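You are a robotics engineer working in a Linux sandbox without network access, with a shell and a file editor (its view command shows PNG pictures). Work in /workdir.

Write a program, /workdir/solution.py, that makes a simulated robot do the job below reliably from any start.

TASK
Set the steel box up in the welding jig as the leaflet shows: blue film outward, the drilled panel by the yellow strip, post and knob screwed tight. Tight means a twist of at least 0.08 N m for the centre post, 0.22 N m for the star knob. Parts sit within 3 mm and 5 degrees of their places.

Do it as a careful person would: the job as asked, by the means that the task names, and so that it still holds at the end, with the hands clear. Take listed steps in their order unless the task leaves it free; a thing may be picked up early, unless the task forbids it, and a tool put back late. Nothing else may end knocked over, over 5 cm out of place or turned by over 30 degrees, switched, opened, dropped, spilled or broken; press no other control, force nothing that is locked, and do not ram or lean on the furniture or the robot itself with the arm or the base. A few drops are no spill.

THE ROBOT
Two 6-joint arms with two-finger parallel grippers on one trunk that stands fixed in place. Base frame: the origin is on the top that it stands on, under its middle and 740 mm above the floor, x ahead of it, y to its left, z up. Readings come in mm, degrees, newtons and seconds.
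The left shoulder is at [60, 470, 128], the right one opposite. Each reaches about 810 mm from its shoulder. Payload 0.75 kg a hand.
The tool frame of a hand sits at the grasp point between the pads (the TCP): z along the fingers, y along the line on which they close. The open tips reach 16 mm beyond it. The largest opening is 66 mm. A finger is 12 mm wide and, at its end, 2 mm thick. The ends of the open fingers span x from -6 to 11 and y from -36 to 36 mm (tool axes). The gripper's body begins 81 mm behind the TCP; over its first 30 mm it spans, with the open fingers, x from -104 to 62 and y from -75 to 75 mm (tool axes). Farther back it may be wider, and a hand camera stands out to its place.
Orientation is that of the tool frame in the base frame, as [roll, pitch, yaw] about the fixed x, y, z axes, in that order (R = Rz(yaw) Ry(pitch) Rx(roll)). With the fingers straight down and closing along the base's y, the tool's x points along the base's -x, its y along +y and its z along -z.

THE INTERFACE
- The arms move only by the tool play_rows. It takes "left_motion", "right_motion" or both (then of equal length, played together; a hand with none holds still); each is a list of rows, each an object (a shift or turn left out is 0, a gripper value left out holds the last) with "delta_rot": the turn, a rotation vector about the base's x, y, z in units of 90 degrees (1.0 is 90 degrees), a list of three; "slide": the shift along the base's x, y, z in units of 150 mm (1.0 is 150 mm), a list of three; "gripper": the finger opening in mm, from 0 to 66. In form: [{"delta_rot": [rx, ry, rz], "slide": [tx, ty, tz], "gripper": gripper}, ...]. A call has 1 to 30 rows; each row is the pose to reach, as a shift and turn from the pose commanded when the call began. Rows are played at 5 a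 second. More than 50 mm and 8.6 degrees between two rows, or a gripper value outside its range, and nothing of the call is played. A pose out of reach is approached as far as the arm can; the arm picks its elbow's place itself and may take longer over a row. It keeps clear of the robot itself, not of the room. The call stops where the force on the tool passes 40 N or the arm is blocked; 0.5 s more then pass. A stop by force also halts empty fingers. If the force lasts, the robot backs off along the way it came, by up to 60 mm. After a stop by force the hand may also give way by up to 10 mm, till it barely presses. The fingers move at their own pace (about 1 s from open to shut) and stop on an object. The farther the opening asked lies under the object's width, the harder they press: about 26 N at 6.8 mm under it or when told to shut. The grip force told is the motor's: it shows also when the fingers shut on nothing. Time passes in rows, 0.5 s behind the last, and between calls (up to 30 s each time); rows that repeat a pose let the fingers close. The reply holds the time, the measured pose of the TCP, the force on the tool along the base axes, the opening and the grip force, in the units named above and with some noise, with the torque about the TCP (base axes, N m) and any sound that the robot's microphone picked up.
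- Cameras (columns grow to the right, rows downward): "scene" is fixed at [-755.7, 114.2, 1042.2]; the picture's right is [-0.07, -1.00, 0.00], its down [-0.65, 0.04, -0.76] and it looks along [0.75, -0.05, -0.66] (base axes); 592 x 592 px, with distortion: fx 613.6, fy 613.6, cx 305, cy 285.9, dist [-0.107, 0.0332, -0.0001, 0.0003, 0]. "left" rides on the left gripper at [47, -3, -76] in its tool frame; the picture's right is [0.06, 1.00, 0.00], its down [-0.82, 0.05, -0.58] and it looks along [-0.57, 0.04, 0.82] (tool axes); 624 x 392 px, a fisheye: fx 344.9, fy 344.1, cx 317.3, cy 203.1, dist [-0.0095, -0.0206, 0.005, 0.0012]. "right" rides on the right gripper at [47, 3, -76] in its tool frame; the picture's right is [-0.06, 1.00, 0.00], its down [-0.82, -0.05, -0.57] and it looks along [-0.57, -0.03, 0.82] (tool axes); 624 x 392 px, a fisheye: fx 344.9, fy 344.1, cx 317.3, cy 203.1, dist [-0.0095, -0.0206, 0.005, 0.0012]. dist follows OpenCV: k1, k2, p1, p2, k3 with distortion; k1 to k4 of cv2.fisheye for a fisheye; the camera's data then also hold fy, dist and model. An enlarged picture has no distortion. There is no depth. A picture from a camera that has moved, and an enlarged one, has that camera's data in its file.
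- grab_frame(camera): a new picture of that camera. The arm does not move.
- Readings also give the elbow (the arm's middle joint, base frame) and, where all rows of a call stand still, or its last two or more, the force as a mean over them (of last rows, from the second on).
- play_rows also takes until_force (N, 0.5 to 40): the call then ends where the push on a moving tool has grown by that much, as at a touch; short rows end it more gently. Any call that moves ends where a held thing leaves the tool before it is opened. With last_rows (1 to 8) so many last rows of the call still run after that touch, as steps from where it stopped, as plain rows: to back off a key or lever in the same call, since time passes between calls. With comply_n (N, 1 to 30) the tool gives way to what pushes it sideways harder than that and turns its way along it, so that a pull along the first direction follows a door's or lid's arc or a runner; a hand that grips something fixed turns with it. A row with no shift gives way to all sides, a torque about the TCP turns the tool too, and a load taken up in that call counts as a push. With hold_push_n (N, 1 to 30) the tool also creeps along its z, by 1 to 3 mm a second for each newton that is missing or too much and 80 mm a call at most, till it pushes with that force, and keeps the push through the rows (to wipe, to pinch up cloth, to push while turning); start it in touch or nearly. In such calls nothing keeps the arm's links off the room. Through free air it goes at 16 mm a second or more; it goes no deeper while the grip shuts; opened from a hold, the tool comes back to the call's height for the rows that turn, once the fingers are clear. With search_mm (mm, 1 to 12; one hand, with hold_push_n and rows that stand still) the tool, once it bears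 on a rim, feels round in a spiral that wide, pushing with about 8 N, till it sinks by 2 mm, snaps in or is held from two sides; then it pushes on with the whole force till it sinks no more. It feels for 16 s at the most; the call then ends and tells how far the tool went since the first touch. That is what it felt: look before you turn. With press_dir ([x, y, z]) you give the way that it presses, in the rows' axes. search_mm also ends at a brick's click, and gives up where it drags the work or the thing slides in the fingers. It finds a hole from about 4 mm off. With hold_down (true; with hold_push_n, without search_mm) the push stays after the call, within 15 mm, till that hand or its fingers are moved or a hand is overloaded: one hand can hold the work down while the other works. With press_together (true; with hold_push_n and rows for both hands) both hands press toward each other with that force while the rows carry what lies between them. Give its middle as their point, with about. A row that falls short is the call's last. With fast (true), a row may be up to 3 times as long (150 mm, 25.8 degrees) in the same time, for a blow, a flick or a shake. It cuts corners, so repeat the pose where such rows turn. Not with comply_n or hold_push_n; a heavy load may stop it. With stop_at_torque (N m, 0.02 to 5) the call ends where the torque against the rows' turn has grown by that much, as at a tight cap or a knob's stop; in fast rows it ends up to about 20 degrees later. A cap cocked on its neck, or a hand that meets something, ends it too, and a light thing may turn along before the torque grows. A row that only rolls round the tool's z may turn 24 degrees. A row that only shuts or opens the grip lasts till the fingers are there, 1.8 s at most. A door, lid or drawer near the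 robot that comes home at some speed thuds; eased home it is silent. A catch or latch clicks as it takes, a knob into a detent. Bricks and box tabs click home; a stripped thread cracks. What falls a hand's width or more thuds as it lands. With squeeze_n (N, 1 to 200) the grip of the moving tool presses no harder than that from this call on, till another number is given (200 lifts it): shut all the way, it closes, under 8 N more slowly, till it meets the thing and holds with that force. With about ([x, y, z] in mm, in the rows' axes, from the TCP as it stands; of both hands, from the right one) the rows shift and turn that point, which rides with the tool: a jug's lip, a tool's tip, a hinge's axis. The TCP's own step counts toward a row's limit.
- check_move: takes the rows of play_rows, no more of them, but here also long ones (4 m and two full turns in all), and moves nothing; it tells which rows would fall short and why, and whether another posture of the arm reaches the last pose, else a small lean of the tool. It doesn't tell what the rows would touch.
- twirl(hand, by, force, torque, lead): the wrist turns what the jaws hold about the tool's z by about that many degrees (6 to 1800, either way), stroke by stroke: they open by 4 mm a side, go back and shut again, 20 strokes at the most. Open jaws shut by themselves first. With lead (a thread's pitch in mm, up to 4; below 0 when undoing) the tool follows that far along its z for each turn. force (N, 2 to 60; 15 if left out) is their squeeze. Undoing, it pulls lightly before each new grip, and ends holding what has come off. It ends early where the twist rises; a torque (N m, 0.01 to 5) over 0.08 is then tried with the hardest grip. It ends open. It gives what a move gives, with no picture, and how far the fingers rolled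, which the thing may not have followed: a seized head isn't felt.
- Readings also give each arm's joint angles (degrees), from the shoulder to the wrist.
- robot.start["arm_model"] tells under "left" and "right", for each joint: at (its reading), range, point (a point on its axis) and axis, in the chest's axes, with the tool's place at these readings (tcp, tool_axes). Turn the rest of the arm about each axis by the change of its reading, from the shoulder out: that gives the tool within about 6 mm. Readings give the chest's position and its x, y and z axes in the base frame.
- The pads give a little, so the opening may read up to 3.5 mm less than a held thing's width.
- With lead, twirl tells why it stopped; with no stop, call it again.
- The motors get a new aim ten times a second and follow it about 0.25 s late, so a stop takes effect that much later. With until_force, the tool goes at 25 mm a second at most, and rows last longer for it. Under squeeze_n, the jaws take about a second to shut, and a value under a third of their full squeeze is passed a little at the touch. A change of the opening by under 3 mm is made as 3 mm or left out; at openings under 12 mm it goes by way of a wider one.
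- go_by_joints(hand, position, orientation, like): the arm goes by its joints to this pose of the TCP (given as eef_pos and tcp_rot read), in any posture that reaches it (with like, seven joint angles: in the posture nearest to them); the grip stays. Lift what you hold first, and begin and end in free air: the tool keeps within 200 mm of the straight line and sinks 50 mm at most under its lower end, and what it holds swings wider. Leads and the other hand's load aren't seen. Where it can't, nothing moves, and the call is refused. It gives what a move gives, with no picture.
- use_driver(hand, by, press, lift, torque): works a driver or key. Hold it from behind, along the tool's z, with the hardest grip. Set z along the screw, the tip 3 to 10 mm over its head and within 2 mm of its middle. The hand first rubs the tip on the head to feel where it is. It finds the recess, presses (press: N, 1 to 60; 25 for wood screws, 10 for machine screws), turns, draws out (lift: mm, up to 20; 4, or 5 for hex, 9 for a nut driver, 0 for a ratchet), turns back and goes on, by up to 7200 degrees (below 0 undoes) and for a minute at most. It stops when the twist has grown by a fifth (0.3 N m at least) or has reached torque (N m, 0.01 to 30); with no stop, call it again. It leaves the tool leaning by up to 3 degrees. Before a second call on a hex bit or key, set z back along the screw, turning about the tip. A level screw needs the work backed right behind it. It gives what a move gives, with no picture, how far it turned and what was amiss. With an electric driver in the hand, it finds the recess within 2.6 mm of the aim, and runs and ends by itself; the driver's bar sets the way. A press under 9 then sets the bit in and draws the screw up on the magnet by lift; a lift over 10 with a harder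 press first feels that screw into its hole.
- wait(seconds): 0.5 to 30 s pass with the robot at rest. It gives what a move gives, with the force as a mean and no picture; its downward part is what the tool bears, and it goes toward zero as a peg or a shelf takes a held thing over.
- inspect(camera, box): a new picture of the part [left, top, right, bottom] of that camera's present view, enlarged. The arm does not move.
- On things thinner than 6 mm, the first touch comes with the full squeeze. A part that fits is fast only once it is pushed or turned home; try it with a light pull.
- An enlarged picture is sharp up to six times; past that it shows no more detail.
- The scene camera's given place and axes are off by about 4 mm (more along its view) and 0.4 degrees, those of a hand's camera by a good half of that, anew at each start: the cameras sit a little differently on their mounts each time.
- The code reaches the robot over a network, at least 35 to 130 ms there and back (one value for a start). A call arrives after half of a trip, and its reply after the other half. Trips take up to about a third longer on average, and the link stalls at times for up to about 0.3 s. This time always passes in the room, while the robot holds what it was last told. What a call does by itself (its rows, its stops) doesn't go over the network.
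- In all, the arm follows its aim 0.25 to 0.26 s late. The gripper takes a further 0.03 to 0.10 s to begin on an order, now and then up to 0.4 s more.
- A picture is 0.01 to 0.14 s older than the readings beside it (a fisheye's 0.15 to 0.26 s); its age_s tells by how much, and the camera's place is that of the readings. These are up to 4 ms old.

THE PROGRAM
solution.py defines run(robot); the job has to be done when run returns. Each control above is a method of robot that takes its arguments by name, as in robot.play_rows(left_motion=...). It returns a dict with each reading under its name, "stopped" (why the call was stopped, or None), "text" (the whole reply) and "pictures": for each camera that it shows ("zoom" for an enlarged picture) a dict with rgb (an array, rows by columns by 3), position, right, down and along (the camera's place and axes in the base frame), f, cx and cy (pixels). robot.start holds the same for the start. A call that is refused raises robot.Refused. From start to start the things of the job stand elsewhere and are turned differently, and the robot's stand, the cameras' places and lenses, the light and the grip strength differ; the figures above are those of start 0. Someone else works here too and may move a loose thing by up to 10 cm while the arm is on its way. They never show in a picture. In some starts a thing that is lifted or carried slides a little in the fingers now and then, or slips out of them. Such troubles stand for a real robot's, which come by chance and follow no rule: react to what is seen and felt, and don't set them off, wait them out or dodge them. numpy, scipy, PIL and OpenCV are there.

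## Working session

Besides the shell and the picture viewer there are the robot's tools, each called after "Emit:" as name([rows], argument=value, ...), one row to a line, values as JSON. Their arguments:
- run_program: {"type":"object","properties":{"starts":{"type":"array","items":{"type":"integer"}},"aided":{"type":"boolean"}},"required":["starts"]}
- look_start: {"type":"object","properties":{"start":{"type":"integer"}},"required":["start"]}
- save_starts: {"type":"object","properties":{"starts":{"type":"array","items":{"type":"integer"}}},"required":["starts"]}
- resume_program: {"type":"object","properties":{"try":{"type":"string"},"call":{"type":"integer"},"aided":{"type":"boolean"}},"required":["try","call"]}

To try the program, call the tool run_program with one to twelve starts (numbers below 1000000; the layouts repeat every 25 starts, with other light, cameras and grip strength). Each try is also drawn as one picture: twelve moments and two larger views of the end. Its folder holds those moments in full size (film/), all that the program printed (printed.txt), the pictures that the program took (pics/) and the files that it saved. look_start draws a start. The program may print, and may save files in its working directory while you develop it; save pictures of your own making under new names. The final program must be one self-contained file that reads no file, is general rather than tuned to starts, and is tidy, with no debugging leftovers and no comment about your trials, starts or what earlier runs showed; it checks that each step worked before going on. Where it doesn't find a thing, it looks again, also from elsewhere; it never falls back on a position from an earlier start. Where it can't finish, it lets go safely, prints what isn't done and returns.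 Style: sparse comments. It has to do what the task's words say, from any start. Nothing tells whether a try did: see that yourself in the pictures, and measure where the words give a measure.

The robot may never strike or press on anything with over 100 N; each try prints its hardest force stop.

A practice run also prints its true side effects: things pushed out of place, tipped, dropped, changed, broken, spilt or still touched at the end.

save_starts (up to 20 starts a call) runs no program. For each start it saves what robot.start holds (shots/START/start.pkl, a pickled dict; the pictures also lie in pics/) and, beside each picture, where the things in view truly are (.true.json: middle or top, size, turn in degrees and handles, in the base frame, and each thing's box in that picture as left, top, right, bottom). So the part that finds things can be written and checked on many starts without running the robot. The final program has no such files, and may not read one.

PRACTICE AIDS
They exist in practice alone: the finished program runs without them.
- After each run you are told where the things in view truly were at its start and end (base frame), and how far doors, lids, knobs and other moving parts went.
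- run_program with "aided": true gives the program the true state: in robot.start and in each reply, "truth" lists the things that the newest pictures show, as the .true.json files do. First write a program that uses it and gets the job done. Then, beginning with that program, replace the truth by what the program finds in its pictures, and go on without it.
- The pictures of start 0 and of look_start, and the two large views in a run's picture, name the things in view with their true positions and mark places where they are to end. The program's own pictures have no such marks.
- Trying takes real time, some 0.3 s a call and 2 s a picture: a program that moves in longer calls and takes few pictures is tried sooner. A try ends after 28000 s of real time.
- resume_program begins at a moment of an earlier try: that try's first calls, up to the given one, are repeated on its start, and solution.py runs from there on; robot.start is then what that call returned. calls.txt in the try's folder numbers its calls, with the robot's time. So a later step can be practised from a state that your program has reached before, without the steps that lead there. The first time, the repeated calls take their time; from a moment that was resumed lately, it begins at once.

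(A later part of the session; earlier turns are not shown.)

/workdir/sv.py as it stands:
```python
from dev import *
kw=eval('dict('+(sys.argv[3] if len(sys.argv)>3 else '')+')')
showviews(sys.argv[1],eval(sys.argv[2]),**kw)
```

```bash
cd /workdir && grep -n "found\|lost" runs/033_start7/say.txt | head -20 | cut -c1-160; echo; grep -n "" runs/033_start14/say.txt | grep -A200 "MOUNTED washer" | grep -v creep | cut -c1-170 | head -90
```

```text
33:61 v17 found peg board(561,376,4.3 t0 y34)
34:61 v17 found slotted block(-11,186,12.3 t0 y-118)
35:61 v17 found slotted block(245,23,12.4 t0 y-110)
36:61 v17 found slotted block(190,77,12.5 t0 y-136)
37:61 v17 found slotted block(113,116,13.5 t0 y81)
38:61 v17 found purge ring(455,371,6.4 t0 y-0)
39:61 v17 found cover(201,-161,12.8 t0 y79)
40:61 v17 found washer(-115,398,9.8 t26 y3)
41:61 v17 found star knob(654,267,11.9 t0 y55)
42:61 v17 lost []
419:873 v114 found washer(681,481,4.4 t0 y-0)
463:984 v123 found star knob(111,113,11.9 t0 y60)
488:1040 v128 found star knob(155,26,11.9 t0 y1)
513:1100 v133 found star knob(157,27,11.9 t0 y1)
537:1158 v138 found star knob(156,27,11.9 t0 y1)

390:788 v96 MOUNTED washer
391:788 v96 plan star knob(758,291,11.9 t180 y12) cost 7.1 width 40 opening 56 lean 44  [-13.5 68.0 37.7 -7.5 30.3 7.3]
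392:788 v96 go 1
393:799 v97 review star knob(758,291,11.9 t180 y12) 0.90 209 [2.6 -1.0 0.0 -0.4 0.1 -0.3]
396:811 v97 at grip [0.7 -0.3 -1.1 -0.4 0.0 -0.0]
397:812 v97 gripped 38.50 [0.0 -0.1 -2.2 -0.2 0.3 -0.1]
398:814 v97 lifted [-0.5 -0.4 -2.5 0.2 0.2 -0.3] 38.50
399:814 v97 go 3
400:821 v98 in hand star knob 0.74 149 [-0.7 -0.1 0.1 0.1 -0.2 0.3]
403:831 v98 plan star knob(140,87,12.8 t179 y-105) cost 5.7 width 40 opening 56 lean 48 BOLD 1.0 [-55.0 29.8 113.0 -68.0 53.5 129.2]
404:831 v98 go 1
405:   TRUTH star knob [137.0 86.0 12.0] y-45 t180
406:840 v99 review star knob(140,87,12.8 t179 y-105) 0.85 197 [0.7 0.1 0.8 0.2 -0.0 -0.3]
409:848 v99 at grip [-0.1 -0.7 -0.1 -0.3 0.1 -0.0]
410:850 v99 gripped 38.50 [0.0 -0.1 -0.6 -0.2 0.0 -0.3]
411:851 v99 lifted [-0.7 0.5 -0.2 0.1 0.1 -0.1] 38.50
412:851 v99 go 1
413:859 v100 in hand star knob 0.70 151 [-0.7 -0.0 -0.3 0.1 -0.2 0.2]
416:869 v100 plan star knob(141,87,12.4 t180 y-105) cost 5.7 width 40 opening 56 lean 47 BOLD 1.0 [-55.0 29.6 113.2 -68.4 53.0 129.3]
417:869 v100 go 2
418:878 v101 review star knob(141,87,12.4 t180 y-105) 0.84 196 [-0.3 -0.0 0.4 0.0 -0.0 -0.1]
421:888 v101 at grip [0.1 -0.2 -0.4 0.4 -0.1 0.0]
422:889 v101 gripped 38.50 [-0.1 0.6 -0.7 0.5 -0.3 -0.2]
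423:890 v101 lifted [-0.2 -0.0 -1.0 0.0 0.2 0.1] 38.50
424:890 v101 go 1
425:898 v102 in hand star knob 0.73 144 [-1.6 -0.1 0.3 -0.1 -0.8 0.4]
428:907 v102 plan star knob(140,87,12.6 t179 y-105) cost 5.7 width 40 opening 56 lean 48 BOLD 1.0 [-55.0 29.8 113.2 -68.5 53.4 129.7]
429:907 v102 go 2
430:   TRUTH star knob [138.0 88.0 12.0] y-45 t180
431:916 v103 review star knob(140,87,12.6 t179 y-105) 0.87 202 [-0.3 -0.5 0.5 0.1 -0.1 0.2]
434:924 v103 at grip [-0.5 0.7 -0.5 0.4 -0.1 -0.5]
435:926 v103 gripped 38.50 [0.0 0.1 -1.0 0.1 -0.4 -0.6]
436:927 v103 lifted [-0.9 0.5 -0.8 0.1 0.2 0.0] 38.50
437:927 v103 go 1
438:934 v104 in hand star knob 0.71 140 [-0.8 -0.1 -0.5 -0.1 -0.3 0.4]
441:944 v104 plan star knob(141,87,12.6 t179 y-105) cost 5.7 width 40 opening 56 lean 48 BOLD 1.0 [-54.9 29.7 113.2 -68.4 53.3 129.5]
442:944 v104 go 2
443:952 v105 review star knob(141,87,12.6 t179 y-105) 0.83 193 [-0.6 -0.2 0.6 0.1 -0.1 0.6]
446:961 v105 at grip [-0.5 -0.6 -0.4 0.2 0.3 -0.3]
447:962 v105 gripped 38.50 [-1.0 0.6 -0.2 -0.0 0.2 -0.9]
448:964 v105 lifted [-1.1 1.5 -1.0 0.4 0.4 -0.1] 38.50
449:964 v105 go 1
450:970 v106 in hand star knob 0.75 148 [-0.7 0.0 0.4 -0.2 -0.5 0.1]
453:980 v106 plan star knob(141,87,12.4 t180 y-105) cost 5.7 width 40 opening 56 lean 47 BOLD 1.0 [-55.0 29.7 113.1 -68.3 53.1 129.5]
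454:980 v106 go 2
455:988 v107 review star knob(141,87,12.4 t180 y-105) 0.85 198 [-0.6 -0.4 0.5 0.0 -0.1 0.0]
458:999 v107 at grip [-0.7 0.5 -0.4 0.2 -0.2 -0.4]
459:1000 v107 gripped 38.50 [-0.1 0.2 -1.0 0.2 -0.3 -0.2]
460:1002 v107 lifted [-1.7 1.2 -0.9 -0.0 0.2 -0.1] 38.50
461:1002 v107 go 1
462:1009 v108 in hand star knob 0.68 146 [-0.8 0.2 -0.4 0.3 -0.3 0.4]
465:1018 v108 plan star knob(141,87,12.4 t180 y-105) cost 5.7 width 40 opening 56 lean 47 BOLD 1.0 [-55.1 29.6 113.3 -68.6 53.0 129.7]
466:1018 v108 go 2
467:1027 v109 review star knob(141,87,12.4 t180 y-105) 0.84 196 [0.0 -0.0 0.4 -0.0 -0.1 0.2]
470:1036 v109 at grip [0.4 0.1 -0.5 0.4 0.7 -0.1]
471:1037 v109 gripped 38.50 [0.2 -0.1 -0.4 0.1 0.5 -0.3]
472:1039 v109 lifted [-0.2 0.5 0.6 -0.1 0.2 -0.3] 38.50
473:1039 v109 go 1
474:1046 v110 in hand star knob 0.69 149 [-0.8 -0.0 -0.3 0.4 -0.3 -0.1]
477:1055 v110 plan star knob(141,87,12.6 t179 y-105) cost 5.7 width 40 opening 56 lean 47 BOLD 1.0 [-55.0 29.7 113.0 -68.1 53.3 129.1]
478:1055 v110 go 2
479:1064 v111 review star knob(141,87,12.6 t179 y-105) 0.84 194 [0.3 0.2 0.6 0.1 -0.0 0.1]
482:1073 v111 at grip [0.7 -0.3 0.6 -0.3 -0.3 -0.5]
483:1074 v111 gripped 38.50 [0.5 0.0 1.0 -0.3 -0.1 -0.6]
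484:1076 v111 lifted [-0.2 0.3 -0.7 -0.1 0.2 -0.1] 38.50
485:1076 v111 go 1
486:1082 v112 in hand star knob 0.66 141 [-0.6 0.1 -0.3 0.1 -0.3 0.7]
489:1092 v112 plan star knob(141,88,12.7 t180 y-105) cost 5.7 width 40 opening 56 lean 47 BOLD 1.0 [-54.9 29.6 113.2 -68.4 53.1 129.5]
490:1092 v112 go 1
491:1099 v113 review star knob(141,88,12.7 t180 y-105) 0.85 198 [-0.1 0.3 0.7 0.0 -0.0 -0.2]
494:1107 v113 at grip [0.0 0.4 0.4 0.2 0.1 -0.5]
495:1109 v113 gripped 38.50 [0.1 1.3 -0.4 0.5 -0.2 -0.7]
496:1111 v113 lifted [-0.8 0.8 -0.4 0.4 0.2 -0.0] 38.50
497:1111 v113 go 1
498:1117 v114 in hand star knob 0.68 146 [-0.6 0.0 -0.3 0.7 -0.3 0.6]
501:1127 v114 plan star knob(142,87,12.4 t179 y-105) cost 5.7 width 40 opening 56 lean 48 BOLD 1.0 [-54.9 29.7 113.3 -68.8 53.1 129.7]
502:1127 v114 go 2
503:1135 v115 review star knob(142,87,12.4 t179 y-105) 0.86 200 [0.2 0.0 0.3 0.0 -0.1 0.3]
506:1143 v115 at grip [0.3 -0.3 0.3 -0.2 0.2 -0.2]
507:1145 v115 gripped 38.50 [0.4 0.1 -0.1 0.0 0.1 -0.2]
508:1146 v115 lifted [-0.7 0.3 -0.9 -0.0 0.1 0.1] 38.50
509:1146 v115 go 1
510:1153 v116 in hand star knob 0.71 140 [-0.9 -0.2 -0.3 -0.3 -0.3 0.3]
```

```bash
cd /workdir && cat src/h_find.py; grep -n "found washer" runs/03[03]_*/say.txt | cut -c1-120
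```

```text
COLOURS = {
    "yellow": lambda l, r, b: (l > 0.35) & (r < 0.03) & (b < -0.42),
    "red": lambda l, r, b: r > 0.5,
    "ochre": lambda l, r, b: (l > -0.5) & (l < 0.6) & (r > 0.01) & (r < 0.3) & (b < -0.32),
    "tan": lambda l, r, b: (l > 0.15) & (r > -0.04) & (r < 0.15) & (b < -0.08) & (b > -0.32),
    "blue": lambda l, r, b: (r < -0.25) & (b > 0.26),
    "white": lambda l, r, b: (l > 0.42) & (r < -0.07) & (b > 0.03),
    "black": lambda l, r, b: (l < 0.2) & (r < -0.06) & (r > -0.25) & (b > 0.05),
    "grey": lambda l, r, b: (r < -0.07) & (r > -0.22) & (b > 0.07),
}
LEVEL = (20, 20, 2, 0.3, 0.3, 10)
LOOSE = (10, 10, 10, 3, 3, 3)


def blobs(view, colour, level, least, others=()):
    """Patches of a colour that cover at least so many mm2, as their points on a level; largest first."""
    eye = view.T[:3, 3]
    mask = COLOURS[colour](*view.tint) & view.free
    P = view.on_plane(np.argwhere(mask)[:, ::-1], level)
    mask[mask] = (np.abs(P).max(1) < 900) & ~screened(P, eye, others, 3)
    _, labels, stats, _ = cv2.connectedComponentsWithStats(mask.astype(np.uint8))
    found = []
    for k in np.flatnonzero(stats[1:, 4] >= 12) + 1:
        P = view.on_plane(np.argwhere(labels == k)[:, ::-1], level)
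        area = float((np.linalg.norm(eye - P, axis=1) ** 3).sum() / (eye[2] - level) / view.f[0] ** 2)
        if area > least:
            found.append((area, P))
    return sorted(found, key=lambda f: -f[0])


def long_axis(P):
    return np.linalg.eigh(np.cov(P[:, :2].T))[1][:, 1]


def find_jig(view, jig):
    """The jig in a picture from afar, by its yellow strip."""
    tries = []
    for _, P in blobs(view, "yellow", FEET + PLATE, 300)[:3]:
        for flip in (0, 180):
            R = rz(heading(long_axis(P)) + flip)
            for along in (-60, 0, 60):
                T = pose(P.mean(0) + R @ vec(along, 96, -PLATE), R)
                tries += search(view, jig, T, 35, (-4, -2, 0, 2, 4))[:1]
    tries.sort(key=lambda t: -t[0])
    return best(refine([view], jig, T, (20, 20, 6, 0.4, 0.4, 5), (4, 3, 2)) for _, T in tries[:4])


def find_fingertips(view, opening):
    """How far the fingertips lie from where the camera's given place puts them."""
    tips = make_fingertips(opening)
    view.free[:] = True
    fits = []
    for depth in (-6, -2, 2, 6):
        T = view.tool @ pose(Z * depth)
        _, start, end = best_shift(view, tips, T, view.f[0] / 10, blur=2.7)
        T = pose(swing(view, T, start, end)[:3, 3], T[:3, :3])
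        fits.append(refine([view], tips, T, (5, 5, 5, 0.01, 0.01, 0.01), (6, 4, 3, 2)))
    return best(fits)


def find_leaflet(views, leaflet, centre):
    """The leaflet's stand, as a white slope above the table that faces the work."""
    x, s = (a.ravel() for a in np.meshgrid(np.linspace(-200, 200, 9), (0.04, 0.3, 0.6, 0.95)))
    face = np.stack([x, 150 * s - 97, 260 * s + 2], 1)
    beside = np.vstack([face[:9] * (1, 1, 0) - Y * 15, face[[0, 8, 9, 17]] * (1.15, 1, 1)])
    maps = []
    for view in views:
        l, r, b = view.tint
        white = np.where(view.free, ((l > 0.3) & (r < -0.05) & (b > 0.02)) - 0.5, 0).astype(np.float32)
        white[[0, -1]] = white[:, [0, -1]] = 0
        maps.append(cv2.GaussianBlur(white, (0, 0), 2))

    def scores(tries):
        c, s = np.cos(np.radians(tries[:, 2:])), np.sin(np.radians(tries[:, 2:]))
        x, y, z = np.vstack([face, beside]).T
        P = np.stack([tries[:, :1] + c * x - s * y, tries[:, 1:2] + s * x + c * y, 0 * c + z], -1)
        white = sum(sample(m, view.project(P)) for m, view in zip(maps, views))
        return white[:, :len(face)].mean(1) - white[:, len(face):].mean(1) + 0.5 * white[:, :9].mean(1)

    tries = np.array([(*(centre + rz(a) @ X * r)[:2], a - 90 + turn) for r in range(220, 520, 20)
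                      for a in range(-180, 180, 4) for turn in range(-30, 31, 10)])
    for size in (12, 6, 3):
        top = tries[np.argsort(-scores(tries))[:6]]
        steps = np.stack(np.meshgrid(*[np.arange(-2, 3)] * 3), -1).reshape(-1, 3) * (size, size, size / 4)
        tries = (top[:, None] + steps).reshape(-1, 3)
    x, y, yaw = tries[scores(tries).argmax()]
    return refine(views, leaflet, pose((x, y, 0), rz(yaw)), (10, 10, 1, 0.2, 0.2, 3), (6, 4, 3))


def shown(view, thing, T, others):
    """The pixels of a thing's skin that nothing else hides, and their share of the whole."""
    P = apply(T, thing.skin)
    uv = view.project(P)
    keep = view.inside(uv, 2) & ((P - view.T[:3, 3]) @ view.T[:3, 2] > 5)
    uv = uv[keep].round().astype(int)
    uv = uv[view.free[uv[:, 1], uv[:, 0]] & ~screened(P[keep], view.T[:3, 3], others, -1)]
    return uv, len(uv) / len(P)


def coloured(view, thing, T, others):
    """How much of a thing's place in the picture has its colour."""
    centre = apply(T, thing.middle)
    uv, _ = shown(view, thing, pose(centre, 0.85 * np.eye(3)) @ pose(-centre) @ T, others)
    return float(COLOURS[thing.colour](*view.tint[:, uv[:, 1], uv[:, 0]]).mean()) if len(uv) else 0.0


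def polish(view, thing, T, others, sigma=None):
    """Fit a thing that lies about as supposed."""
    scale = view.f[0] / norm(T[:3, 3] - view.T[:3, 3])
    reaches = (12, 8, 5, 3, 2) if scale > 2.5 else (6, 4, 3, 2) if scale > 1.2 else (3, 3, 2)
    sigma = sigma or (8, 8, 1.5 if thing.radius > 30 or scale > 1.9 else 0.12, 0.3, 0.3, 9)
    return refine([view], thing.shape, T, sigma, reaches, others, pose(apply(T, thing.middle)))


def to_ground(view, thing, T, levels):
    """The shift along the line of sight that puts a thing on the nearest level."""
    ray, low = apply(T, thing.middle) - view.T[:3, 3], thing.lowest(T)
    return ray * min((level - low for level in levels), key=abs) / min(ray[2], -1)


def grounded(view, thing, fit, levels):
    """One picture tells the distance of a small thing badly; what it lies on tells it better."""
    shift = to_ground(view, thing, fit.T, levels)
    if thing.radius < 30:
        fit.score -= fit.count * min(0.5, (shift[2] / 20) ** 2)
        fit.T = shifted(fit.T, 0.75 * shift * (abs(shift[2]) < 10))
    return fit


def polish_propped(view, thing, T, others, levels):
    """Fit a thing that may be tilted."""
    fit = resting = polish(view, thing, T, others, (8, 8, 5, 9, 9, 9))
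    for _ in range(2):
        T = shifted(resting.T, to_ground(view, thing, resting.T, levels))
        resting = polish(view, thing, T, others, (8, 8, 0.2, 4, 4, 4))
    fit = resting if resting.score > fit.score - 0.12 * fit.count else fit
    # A slight tilt of a small thing is more often a trick of the picture, the more so where its side is dark.
    if thing.radius < 30 and abs(thing.askew(fit.T)) < (24 if thing.colour == "black" else 12):
        righting = rot(unit(np.cross(fit.T[:3, 2], Z)) * thing.askew(fit.T))
        fit = polish(view, thing, turned(fit.T, righting, apply(fit.T, thing.middle)), others)
    return grounded(view, thing, fit, levels)


def fit_at(view, thing, spot, reach, levels, others):
    """The best fit of a thing that lies in any of its ways near the line of sight to a spot."""
    eye = view.T[:3, 3]
    fits = []
    for R, period in thing.rests:
        tries = []
        for level in levels:
            height = apply(thing.lying(R, spot, level), thing.middle)[2]
            centre = eye + (spot - eye) * (height - eye[2]) / (spot[2] - eye[2])
            yaws = np.arange(0, period, min(12, 280 / thing.radius))
            tries += search(view, thing.shape, thing.lying(R, centre, level), reach, yaws, others, centre)[:2]
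        fits += [grounded(view, thing, polish(view, thing, T, others), levels) for _, T in tries]
        if best(fits).share > 0.88 and len(fits) <= 2 * len(levels) and thing.radius > 30:
            break
    large = thing.radius * view.f[0] / norm(spot - eye) > 25

    def try_propped(starts):
        fit = best(fits)
        for T in starts:
            propped = polish_propped(view, thing, T, others, levels)
            if propped.score > fit.score + 0.15 * fit.count and (thing.radius > 30 or propped.share > fit.share + 0.06):
                fits.append(propped)

    if isinstance(thing, Part) and 0.3 < best(fits).share < (0.88 if large else 0.6):
        tilts = [0 * Z] + [rz(a) @ X * 330 / thing.radius for a in range(0, 360, 60)]
        try_propped([shifted(turned(start.T, rot(tilt), apply(start.T, thing.middle)), unit(eye - spot) * 4)
                     for start in sorted(fits, key=lambda f: -f.score)[:2] for tilt in tilts])
    if isinstance(thing, Part) and large and thing.radius < 70 and 0.3 < best(fits).share < 0.8:
        try_propped(tumbled(view, thing, apply(best(fits).T, thing.middle), max(levels), others))
    return best(fits)


def tumbled(view, thing, spot, level, others):
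    """The likeliest poses of a part that may have fallen any way up."""
    eye, tries = view.T[:3, 3], []
    for tilt in range(0, 181, 20):
        for spin in np.arange(0, thing.period, 20 / max(0.01, math.sin(math.radians(tilt)))):
            R = rot(X * tilt) @ rz(spin)
            height = apply(thing.lying(R, spot, level), thing.middle)[2]
            centre = eye + (spot - eye) * (height - eye[2]) / (spot[2] - eye[2])
            tries += search(view, thing.shape, thing.lying(R, centre, level), 12, range(0, 360, 15), others, centre)[:1]
    return [T for _, T in sorted(tries, key=lambda t: -t[0])[:12]]


def find_things(views, thing, world, count=1):
    """Poses of things of one kind, from patches of their colour that nothing known explains."""
    others = world.screens(thing)
    masks = world.screens(thing, world.board)
    size = np.prod(np.sort(np.ptp(thing.skin, axis=0))[1:])
    patches = []
    tops = [0.0] + [top for _, top in world.tops(thing)] * (thing.last is not None)
    for view, top in itertools.product(views, tops):
        for area, P in blobs(view, thing.colour, top + thing.middle[2], 0.15 * size, masks):
            spot = P.mean(0)
            T = thing.lying(thing.rests[0][0], spot, top)
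            if area < 3.5 * size and spot[0] > -170 and norm(spot[:2] - world.arm.shoulder[:2]) < 880 and top in [0] + world.levels(spot, thing):
                whole = shown(view, thing, T, others)[1] * min(1.0, area / size + 0.4)
                patches.append((whole ** 3 / norm(spot - view.T[:3, 3]), view, spot))
    found, tried = [], []
    twins = [t.centre for t in world.known(thing) if t.name == thing.name]
    for _, view, spot in sorted(patches, key=lambda p: -p[0])[:12 * count]:
        taken = [apply(f.T, thing.middle) for f in found if f.share > 0.8]
        if sum(norm(spot - s) < 25 for s in tried) < 2 and all(norm((spot - s)[:2]) > thing.radius for s in taken):
            tried.append(spot)
            fit = fit_at(view, thing, spot, 0.3 * thing.radius, world.levels(spot, thing), others)
            new = all(norm(apply(fit.T, thing.middle) - centre) > 0.5 * thing.radius for centre in twins)
            if new and fit.share > 0.55 and coloured(view, thing, fit.T, others) > 0.4:
                found.append(fit)
            if sum(f.share > 0.8 for f in found) == count:
                break
    poses = []
    for fit in sorted(found, key=lambda f: -f.share):
        if all(norm(apply(fit.T, thing.middle) - apply(T, thing.middle)) > thing.radius for T in poses):
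            poses.append(fit.T)
    return poses[:count]


def clearest(views, thing, T, others, count):
    """The pictures that show a thing best."""
    ranks = [shown(v, thing, T, others)[1] ** 3 / norm(apply(T, thing.middle) - v.T[:3, 3]) for v in views]
    return [views[k] for k in np.argsort(ranks)[::-1][:count] if ranks[k] > 1e-4]


def find_on_peg(views, post, world):
    others, options = world.screens(post), []
    for side in (-75, 75):
        T = pose(apply(world.board.T, (side, 0, 12)))
        fits = [polish(view, post, U, others) for view in clearest(views, post, T, others, 3)
                for _, U in search(view, post.shape, T, 6, others=others)]
        options += [(np.mean([f.share for f in fits]), best(fits))] if fits else []
    fit = max(options, key=lambda o: o[0], default=(0, best([])))[1]
    return fit.T if fit.share > 0.55 else None


def levelled(T, height=0.0):
    return pose((*T[:2, 3], height), rz(heading(T[:3, 0])))


def find_rack(views, world):
    """The rack, by the blue panels that stand in it."""
    others = world.screens(world.rack, *world.panels)
    row = make_rack()
    for x in RACK_SLOTS:
        row.boxes.append((vec(x - 1, -50, 10), vec(x + 1, 50, 80)))
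        for side in (1, -1):
            for z, face in ((80, Z), (72.5, X * side)):
                row.line((x + side, -42, z), (x + side, 42, z), face)
    patches, fits = [], []
    for view in views:
        found = [P for area, P in blobs(view, "blue", 50, 500, others)
                 if area < 40000 and norm(P.mean(0) - world.arm.shoulder) < 700]
        groups = [np.vstack([Q for Q in found if norm(Q.mean(0) - P.mean(0)) < 170]) for P in found]
        patches += [(view, max(groups, key=len))] if groups else []
    for view, P in sorted(patches, key=lambda p: -len(p[1]))[:3]:
        for _, T in search(view, row, pose(P.mean(0) * (1, 1, 0)), 50, range(0, 180, 4), others)[:2]:
            fits += [refine([view], row, T @ pose(X * step), (8, 8, 0.1, 0.02, 0.02, 4), (4, 3, 2), others)
                     for step in (-46, 0, 46)]
    return levelled(best(fits).T) if best(fits).share > 0.5 else None


def sort_panels(views, panels, world):
    """Which panel stands in which slot of the rack, and which way its film faces."""
    slots = [world.rack.T @ slot for slot in world.free_slots()]
    scores = np.zeros((len(slots), len(panels), 2))
    for i, slot in enumerate(slots):
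        others = world.screens(*panels) + [(world.short[0].shape, T) for T in slots if T is not slot]
        for view in clearest(views, world.plain, slot, others, 5):
            for j, k in np.ndindex(len(panels), 2):
                T = slot @ pose(R=rz(180 * k))
                fit = refine([view], panels[j].shape, T, (2, 2, 1, 0.3, 0.3, 0.5), (3, 2), others)
                facing = unit(view.T[:3, 3] - T[:3, 3]) @ T[:3, 1]
                scores[i, j, k] += max(fit.score, -100) + 600 * facing * (coloured(view, panels[j], T, others) - 0.2)
    for i, j in zip(*linear_sum_assignment(-scores.max(2))):
        if scores[i, j].max() > 100:
            panels[j].T, panels[j].base = slots[i] @ pose(R=rz(180 * scores[i, j].argmax())), world.rack
runs/030_start0/say.txt:40:56 v17 found washer(773,345,4.4 t0 y0)
runs/030_start10/say.txt:40:60 v17 found washer(529,604,4.4 t0 y0)
runs/030_start16/say.txt:38:56 v16 found washer(725,417,4.4 t0 y-0)
runs/030_start18/say.txt:40:58 v17 found washer(642,509,4.4 t0 y-0)
runs/030_start4/say.txt:40:66 v17 found washer(710,308,4.4 t0 y0)
runs/030_start6/say.txt:40:63 v17 found washer(492,540,4.4 t0 y-0)
runs/033_start12/say.txt:40:59 v17 found washer(421,396,4.4 t0 y0)
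runs/033_start13/say.txt:40:60 v17 found washer(521,216,4.4 t0 y0)
runs/033_start14/say.txt:40:59 v17 found washer(393,503,4.4 t0 y-0)
runs/033_start15/say.txt:40:60 v17 found washer(526,289,5.0 t0 y-2)
runs/033_start17/say.txt:40:56 v17 found washer(776,223,4.4 t0 y0)
runs/033_start19/say.txt:40:61 v17 found washer(709,328,4.4 t0 y0)
runs/033_start6/say.txt:40:63 v17 found washer(492,539,4.4 t0 y-0)
runs/033_start7/say.txt:40:61 v17 found washer(-115,398,9.8 t26 y3)
runs/033_start7/say.txt:419:873 v114 found washer(681,481,4.4 t0 y-0)
runs/033_start8/say.txt:40:61 v17 found washer(808,901,4.4 t0 y-0)
runs/033_start8/say.txt:411:819 v103 found washer(613,647,4.4 t0 y-0)
```

```bash
cd /workdir && cat dev.py t47.py | head -150; grep -n "" runs/033_start12/say.txt | grep -B32 -A30 "does not come free" | cut -c1-170
```

```text
import glob,json,pickle,sys,os
from PIL import Image
for _f in sorted(glob.glob('/workdir/src/[a-y]_*.py')): exec(compile(open(_f).read(),_f,'exec'))
np.set_printoptions(precision=2,suppress=True,linewidth=200)
def loadpic(f):
    d=json.load(open(f.replace('.png','.json'))); d['rgb']=np.array(Image.open(f).convert('RGB')); return d
def save(f,im): Image.fromarray(im).save(f)
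def draw(view,items,scale=1,others=()):
    im=cv2.resize(view.rgb,None,fx=scale,fy=scale,interpolation=cv2.INTER_CUBIC)
    cs,_=cv2.findContours((~view.free).astype(np.uint8),cv2.RETR_LIST,cv2.CHAIN_APPROX_SIMPLE)
    cv2.drawContours(im,[(c*scale).astype(np.int32) for c in cs],-1,(0,120,255),1)
    for it in items:
        sh,T=it[:2]; col=it[2] if len(it)>2 else (0,255,0)
        _,uv,n=outline(view,sh,T,others)
        for u in uv:
            x,y=np.round((u+0.5)*scale-0.5).astype(int); im[max(y,0):y+1+(scale>1),max(x,0):x+1+(scale>1)]=col
    return im
def grid(ims,cols,f):
    h=max(i.shape[0] for i in ims);w=max(i.shape[1] for i in ims); rows=(len(ims)+cols-1)//cols
    W=np.zeros((h*rows,w*cols,3),np.uint8)
    for k,i in enumerate(ims): W[h*(k//cols):h*(k//cols)+i.shape[0],w*(k%cols):w*(k%cols)+i.shape[1]]=i
    save(f,W)
def bundle(build,p,obs,free,iters=4,reach=2.5,sigma=(20,20,20,5,5,5),damp=2.0):
    p=dict(p)
    for it in range(iters):
        sh=build(p); alt=[build({**p,k:p[k]+1e-3}) for k in free]
        H=np.eye(len(free))*damp; g=np.zeros(len(free)); shares=[]
        for o in obs:
            v,T=o[:2]; oth=o[2] if len(o)>2 else ()
            f=refine([v],sh,T,sigma,(3,2),oth); T=o[1]=f.T; shares.append(f.share)
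            P,uv,n=outline(v,sh,T,oth)
            if len(P)<10: continue
            off,st=edge_offsets(v,uv,n,reach)
            w=np.clip((st-v.grain)/(3*v.grain),0,1)*np.maximum(1-(off/(reach*1.1))**2,0)**2; k=w.argmax(1); i=np.arange(len(P)); w=w[i,k]; off=off[i,k]
            sl=np.stack([((v.project(apply(T,P+0.05*e))-uv)*n).sum(1)/0.05 for e in np.eye(3)],1); Jp=np.hstack([sl,np.cross(P,sl)*np.pi/180])
            cols=[]
            for a in alt:
                P2,uv2,_=outline(v,a,T,oth)
                if len(P2)!=len(P) or np.abs(P2-P).max()>0.05:
                    j=((P[:,None]-P2[None])**2).sum(2).argmin(1); ok=np.abs(P2[j]-P).max(1)<0.05
                    cols.append(((uv2[j]-uv)*n).sum(1)/1e-3*ok)
                else: cols.append(((uv2-uv)*n).sum(1)/1e-3)
            Jk=np.stack(cols,1); A=Jp.T@(Jp*w[:,None])+np.diag(1/np.square(sigma)); B=Jp.T@(Jk*w[:,None]); Ai=np.linalg.inv(A)
            H+=Jk.T@(Jk*w[:,None])-B.T@Ai@B; g+=Jk.T@(w*off)-B.T@Ai@(Jp.T@(w*off))
        d=np.linalg.solve(H,g)
        for k,x in zip(free,d): p[k]+=x
        print(it,round(np.mean(shares),3),{k:round(float(p[k]),2) for k in free})
    return p
def qof(r,side='left'):
    j=r[side+'_joint angles']; g=-1 if side=='left' else 1
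    return vec(g*j[0],j[1]+CRANK,j[3]-CRANK,g*j[4],j[5],g*j[6])
def mkview(e):
    T=e['T']; v=View(dict(rgb=cv2.imdecode(e['rgb'],1),position=T[:3,3],right=T[:3,0],down=T[:3,1],along=T[:3,2],f=e['f'][0],fy=e['f'][1],cx=e['c'][0],cy=e['c'][1],dist=e['dist'],model='fisheye' if e['fisheye'] else ''))
    v.q,v.tool,v.given,v.opening,v.tag,v.t,v.e=e['q'],e['tool'],e['given'],e['opening'],e['tag'],e['t'],e; v.mask_fingers(v.tool,v.opening+1.2*(e['load']>0)); return v
def loadlog(d): return pickle.load(open(f'/workdir/runs/{d}/log.pkl','rb'))
def views(L,tag=""): return [mkview(e) for e in L['log'] if e['kind']=='view' and e['tag'].startswith(tag)]
def recal(L,vs):
    m=Calibration(vec(60,470,128)); m.x=L['x']; m.mount=L['mount']
    for v in vs:
        v.tool=m.tool(v.q,v.e['load']); v.T=v.tool@m.camera(v.given); v.mask_fingers(v.tool,v.opening)
    return vs
def over(view,items,size=400,others=(),box=None):
    x0,y0,w,h=box or (0,0,view.w,view.h); k=size/w
    im=cv2.resize(np.ascontiguousarray(view.rgb[y0:y0+h,x0:x0+w]),None,fx=k,fy=k,interpolation=cv2.INTER_AREA if k<1 else cv2.INTER_CUBIC)
    for it in items:
        _,uv,n=outline(view,it[0],it[1],others)
        for u in uv: cv2.circle(im,tuple(int(a) for a in ((u-(x0,y0)+.5)*k-.5)*8),5,it[2] if len(it)>2 else (0,255,0),-1,cv2.LINE_AA,3)
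    return im

def recal(L,vs):
    if 'newx' not in L:
        m=Calibration(vec(60,470,128)); m.mount=L['mount']; m.origin=shifted(L['jig'],Z*(FEET-L['jig'][2,3])); m.x=L['x'].copy(); m.x[30:]=0
        if L['jig'][2,3]<1:
            jig=make_jig()
            for v in views(L,'calib')[3:]+views(L,'survey'):
                f=refine([v],jig,L['jig'],LOOSE,(8,6,4,3,2))
                if f.share>.68 and f.count>150: m.learn(v.q,0,v,f)
        L['newx']=m
    m=L['newx']
    for v in vs:
        v.tool=m.tool(v.q,v.e['load']); v.T=v.tool@m.camera(v.given); v.mask_fingers(v.tool,v.opening)
    return vs

def say(*a,**k): pass
def keep(*a,**k): pass
import types
def world_at(L,e,key='after'):
    w=World(types.SimpleNamespace(shoulder=vec(60,470,128)))
    for t,T in zip([w.jig,w.leaflet,w.rack,w.board]+w.parts,e.get(key) or e['before']): t.T=T
    return w
def getview(L,n):
    e=[e for e in L['log'] if e['kind']=='view'][n]
    if e['tool'] is not None: return mkview(e)
    T=e['T']; v=View(dict(rgb=cv2.imdecode(e['rgb'],1),position=T[:3,3],right=T[:3,0],down=T[:3,1],along=T[:3,2],f=e['f'][0],fy=e['f'][1],cx=e['c'][0],cy=e['c'][1],dist=e['dist'])); v.e=e; return v
def showviews(d,ns,size=624,cols=2,plain=False,box=None):
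    L=loadlog(d); ims=[]
    for n in ns:
        v=getview(L,n); w=world_at(L,v.e); bx=box or (0,0,v.w,v.h); k=size/bx[2]
        im=over(v,[],size,box=bx)
        if not plain:
          for t in w.known(w.trunk):
            _,uv,_=outline(v,t.shape,t.T,w.screens(t))
            for u in uv[::2]: cv2.circle(im,tuple(int(a) for a in ((u-bx[:2]+.5)*k-.5)*8),4,(0,255,0) if isinstance(t,Part) else (255,0,255),-1,cv2.LINE_AA,3)
        cv2.putText(im,str(n),(4,16),0,.55,(255,255,0),2); ims.append(im)
    grid(ims,cols,'/tmp/a.png')
TAG=['']
def goodbad(v,shape,T,size,box,others=()):
    im=over(v,[],size,box=box); k=size/box[2]
    P,uv,n=outline(v,shape,T,others); off,st=edge_offsets(v,uv,n,2)
    near=max(1.1,0.3*v.f[0]/norm(T[:3,3]-v.T[:3,3]))
    ok=((np.abs(off)<near)&(st>v.grain*1.5)).any(1)
    for u,g in zip(uv,ok): cv2.circle(im,tuple(int(a) for a in ((u-box[:2]+.5)*k-.5)*8),12,(0,255,0) if g else (0,200,255),-1,cv2.LINE_AA,3)
    return im
def heldview(d,n):
    L=loadlog(d); v=getview(L,n); w=world_at(L,v.e); return v,w,w.parts[v.e['held']]
from dev import *
ims=[]
for a in sys.argv[2:]:
    d,n=a.split(':'); d=d.replace('_','_start'); L=loadlog(d); v=getview(L,int(n)); w=world_at(L,v.e); p=eval('w.'+sys.argv[1])
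    if p.T is None: p.T=getattr(world_at(L,v.e,'before'),sys.argv[1]).T
    c=v.project(p.centre); r=int(p.radius*v.f[0]/norm(p.centre-v.T[:3,3])*1.3); box=(int(max(c[0]-r,0)),int(max(c[1]-r,0)),2*r,2*r)
    ims+=[over(v,[],310,box=box),goodbad(v,p.shape,p.T,310,box,w.screens(p))]
grid(ims,4,'/tmp/a.png')
290:630 v65 gripped 1.60 [0.9 -0.3 0.8 -0.1 -0.5 -0.2]
291:631 v65 lifted [-0.1 0.0 1.0 -0.1 0.1 -0.2] 1.60
292:631 v65 go 3
293:636 v66 anchor 0.85 724 [0.1 -0.6 -0.5 -0.2 -0.1 -0.1]
294:636 v67 afar 0.89 2079 [-3.0 4.1 -4.1 0.3 -0.1 -0.0]
295:636 v67 in hand long panel 0.83 228 [0.3 -0.5 5.1 0.4 0.0 0.2]
296:642 v68 anchor 0.87 702 [0.3 -0.2 -0.1 -0.2 -0.0 -0.0]
297:642 v69 afar 0.89 1992 [-3.3 3.9 -4.8 0.3 -0.1 -0.1]
298:642 v69 in hand long panel 0.78 208 [0.8 -0.0 -1.7 0.1 -0.2 -0.2]
299:649 v69 at gate 23 0 0 [0.2 0.2 0.4 -0.2 0.1 -0.3]
300:650 v69 creep 0.57 1.57 [-0.6 0.8 -1.2 -0.7 -0.3 -0.3]
301:652 v69 creep 1.77 1.64 [0.0 0.2 -1.3 -0.3 0.1 -0.3]
302:653 v69 creep 1.22 -0.03 [-0.3 0.6 -0.7 -0.5 -0.1 -0.3]
303:654 v69 creep 0.81 2.45 [-0.7 0.5 -1.3 -0.8 -0.4 -0.3]
304:654 v70 anchor 0.85 545 [0.2 -0.1 -0.0 -0.2 0.1 0.1]
305:654 v71 afar 0.91 1965 [-3.6 4.0 -5.2 0.3 -0.2 -0.2]
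306:654 v71 in hand long panel 0.75 160 [0.2 -0.0 0.1 -0.4 0.2 0.1]
307:654 v71 landed 0.30 [0.5 0.2 0.2 -1.3 0.0 0.1]
308:   TRUTH long side panel [351.0 215.0 56.0] y45 t0
309:661 v72 anchor 0.83 797 [0.4 -0.2 -0.0 -0.1 -0.1 -0.0]
310:661 v73 afar 0.90 1950 [-3.7 4.0 -5.1 0.2 -0.1 -0.1]
311:661 v73 check long panel 0.80 331 [0.4 0.2 0.0 0.2 -0.1 0.1] loose 0.80 335 [0.5 0.2 0.1 0.3 -0.2 0.1]
312:661 v73 MOUNTED long panel
313:661 v73 plan short panel(377,472,44.7 t0 y139) cost 1.1 width 2 opening 18 lean 0  [-0.1 11.0 108.5 0.3 60.5 43.3]
314:661 v73 go 1
315:665 v74 rack 0.77 536 [-0.1 -0.1 0.0 -0.1 0.2 0.1]
316:665 v74 review short panel(377,472,45.0 t0 y139) 0.78 117 [-0.6 0.1 -0.0 0.2 -0.0 -0.3]
317:669 v74 creep 0.48 0.82 [-0.8 0.3 -0.9 0.1 -1.5 -0.2]
318:670 v74 creep 0.49 0.91 [0.2 -0.2 -0.2 0.0 -0.3 -0.1]
319:670 v74 at grip [0.2 -0.2 -0.2 0.0 -0.3 -0.1]
320:672 v74 gripped 1.20 [-0.1 -0.4 0.8 -0.1 -0.2 -0.1]
321:673 v74 REPLY stopped in row 5 (left hand): the held thing left the tool; the commanded pose is now the measured one stopped in row 5 (left hand): the held thing left
322:673 v74 TROUBLE the short panel does not come free
323:676 v74 recover 12.10 False
324:680 v74 plan short panel(408,507,44.9 t0 y139) cost 1.2 width 2 opening 18 lean 0  [5.7 16.5 101.4 0.1 62.2 49.1]
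325:680 v74 go 1
326:682 v75 rack 0.66 406 [-0.2 0.1 0.4 -0.0 0.1 0.1]
327:682 v75 review short panel(407,507,45.3 t0 y139) 0.87 62 [0.2 -0.0 -0.0 0.1 0.0 0.1]
328:682 v75 review peg board(613,434,4.7 t0 y17) 0.93 78 [-0.5 1.0 0.7 -0.0 -0.1 0.2]
329:682 v75 review star knob(519,425,11.9 t0 y61) 0.60 76 [-1.7 -5.5 0.0 -0.3 0.2 -1.0]
330:686 v75 creep 0.78 1.03 [-1.5 -0.2 -1.3 0.2 -1.1 -0.1]
331:687 v75 creep 1.12 0.64 [0.0 -0.3 -0.7 0.0 -0.3 -0.0]
332:687 v75 at grip [0.0 -0.3 -0.7 0.0 -0.3 -0.0]
333:689 v75 gripped 1.20 [0.2 -0.2 -0.1 -0.1 -0.2 -0.0]
334:690 v75 lifted [-0.1 -0.2 0.3 -0.0 -0.0 0.0] 1.20
335:690 v75 go 2
336:   TRUTH short side panel [367.0 451.0 45.0] y-34 t4
337:   TRUTH panel rack [407.0 510.0 14.0] y-124 t0
338:697 v76 anchor 0.87 1301 [0.5 -0.1 -0.3 -0.1 0.1 -0.1]
339:697 v77 afar 0.89 2152 [-4.4 4.3 -5.4 0.3 -0.2 0.0]
340:697 v77 in hand short panel 0.83 181 [0.8 -0.4 -0.4 0.1 -0.1 -0.2]
341:710 v78 anchor 0.82 919 [0.5 0.2 -0.5 -0.0 0.1 -0.1]
342:710 v79 afar 0.83 1901 [-4.2 3.9 -5.0 0.1 -0.2 0.0]
343:710 v79 in hand short panel 0.89 140 [-0.3 -0.1 0.5 0.1 0.2 0.0]
344:710 v79 at gate 23 0 0 [-0.2 -0.0 0.8 0.4 -0.6 0.1]
345:712 v79 creep 0.35 0.20 [-0.1 0.1 -0.6 0.0 -1.4 -0.3]
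346:713 v79 creep -0.16 0.38 [-0.2 -0.3 0.2 0.2 -0.6 -0.6]
347:714 v79 creep 1.35 4.13 [0.2 -0.7 -1.8 -0.1 -1.4 -0.6]
348:714 v80 anchor 0.77 636 [0.3 0.2 0.0 0.1 0.1 0.0]
349:714 v81 afar 0.83 1847 [-4.3 4.0 -5.7 0.0 -0.1 -0.0]
350:714 v81 in hand short panel 0.90 80 [-0.5 -0.0 -0.3 -0.1 -0.1 -0.0]
351:714 v81 landed 0.80 [-1.0 0.1 0.6 -0.9 1.2 0.5]
352:   TRUTH short side panel [368.0 305.0 56.0] y135 t0
```

```bash
cd /workdir && grep -n "" runs/033_start12/say.txt | sed -n '352,400p' | cut -c1-170; grep -n "TRUTH.*rack\|TRUTH short" runs/033_start12/say.txt; ls runs/033_start12 runs/033_start12/film | head -40; cat runs/033_start12/printed.txt | tail -5
```

```text
352:   TRUTH short side panel [368.0 305.0 56.0] y135 t0
353:719 v82 anchor 0.81 1060 [0.7 0.2 0.2 -0.1 0.0 -0.1]
354:719 v83 afar 0.83 1860 [-4.8 4.1 -6.0 0.2 -0.1 0.1]
355:719 v83 check short panel 0.86 198 [-0.2 0.3 0.2 0.3 0.1 0.4] loose 0.88 199 [-1.7 0.4 0.2 0.4 0.3 0.5]
356:719 v83 MOUNTED short panel
357:719 v83 go 1
358:725 v84 go 1
359:728 v85 go 1
360:734 v86 go 1
361:738 v87 go 1
362:740 v88 go 1
363:743 v89 go 1
364:745 v90 go 1
365:748 v91 go 1
366:750 v92 go 1
367:753 v93 go 1
368:755 v94 go 1
369:759 v95 go 1
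370:764 v96 go 1
371:766 v97 go 1
372:768 v98 go 1
373:771 v99 go 1
374:774 v100 go 1
375:776 v101 go 1
376:780 v102 go 1
377:782 v103 go 1
378:787 v104 TROUBLE the short panel is not to be found
379:787 v104 recover 66.00 False
380:788 v104 go 1
381:791 v105 go 1
382:795 v106 go 1
383:800 v107 go 1
384:804 v108 go 1
385:806 v109 go 1
386:809 v110 go 1
387:811 v111 go 1
388:814 v112 go 1
389:816 v113 go 1
390:819 v114 go 1
391:822 v115 go 1
392:825 v116 go 1
393:830 v117 go 1
394:832 v118 go 1
395:835 v119 go 1
396:837 v120 go 1
397:840 v121 go 1
398:843 v122 go 1
399:846 v123 go 1
400:848 v124 go 1
336:   TRUTH short side panel [367.0 451.0 45.0] y-34 t4
337:   TRUTH panel rack [407.0 510.0 14.0] y-124 t0
352:   TRUTH short side panel [368.0 305.0 56.0] y135 t0
runs/033_start12:
calls.txt
film
film.png
log.pkl
pics
printed.txt
say.txt
solution.py

runs/033_start12/film:
00_0s.png
01_38s.png
02_108s.png
03_154s.png
04_225s.png
05_353s.png
06_489s.png
07_753s.png
08_882s.png
09_1038s.png
10_1278s.png
11_1451s.png
1315 v272 TROUBLE the short panel is not to be found
1381 v293 TROUBLE the short panel is not to be found
1447 v314 TROUBLE the short panel is not to be found
Not finished: the short panel cannot be brought to its place
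real 931 s, sim 1451 s
```

```bash
cd /workdir && python3 sv.py 033_start12 "[74,75,84,85]" "size=624,cols=2"
```

```text
(no output)
```

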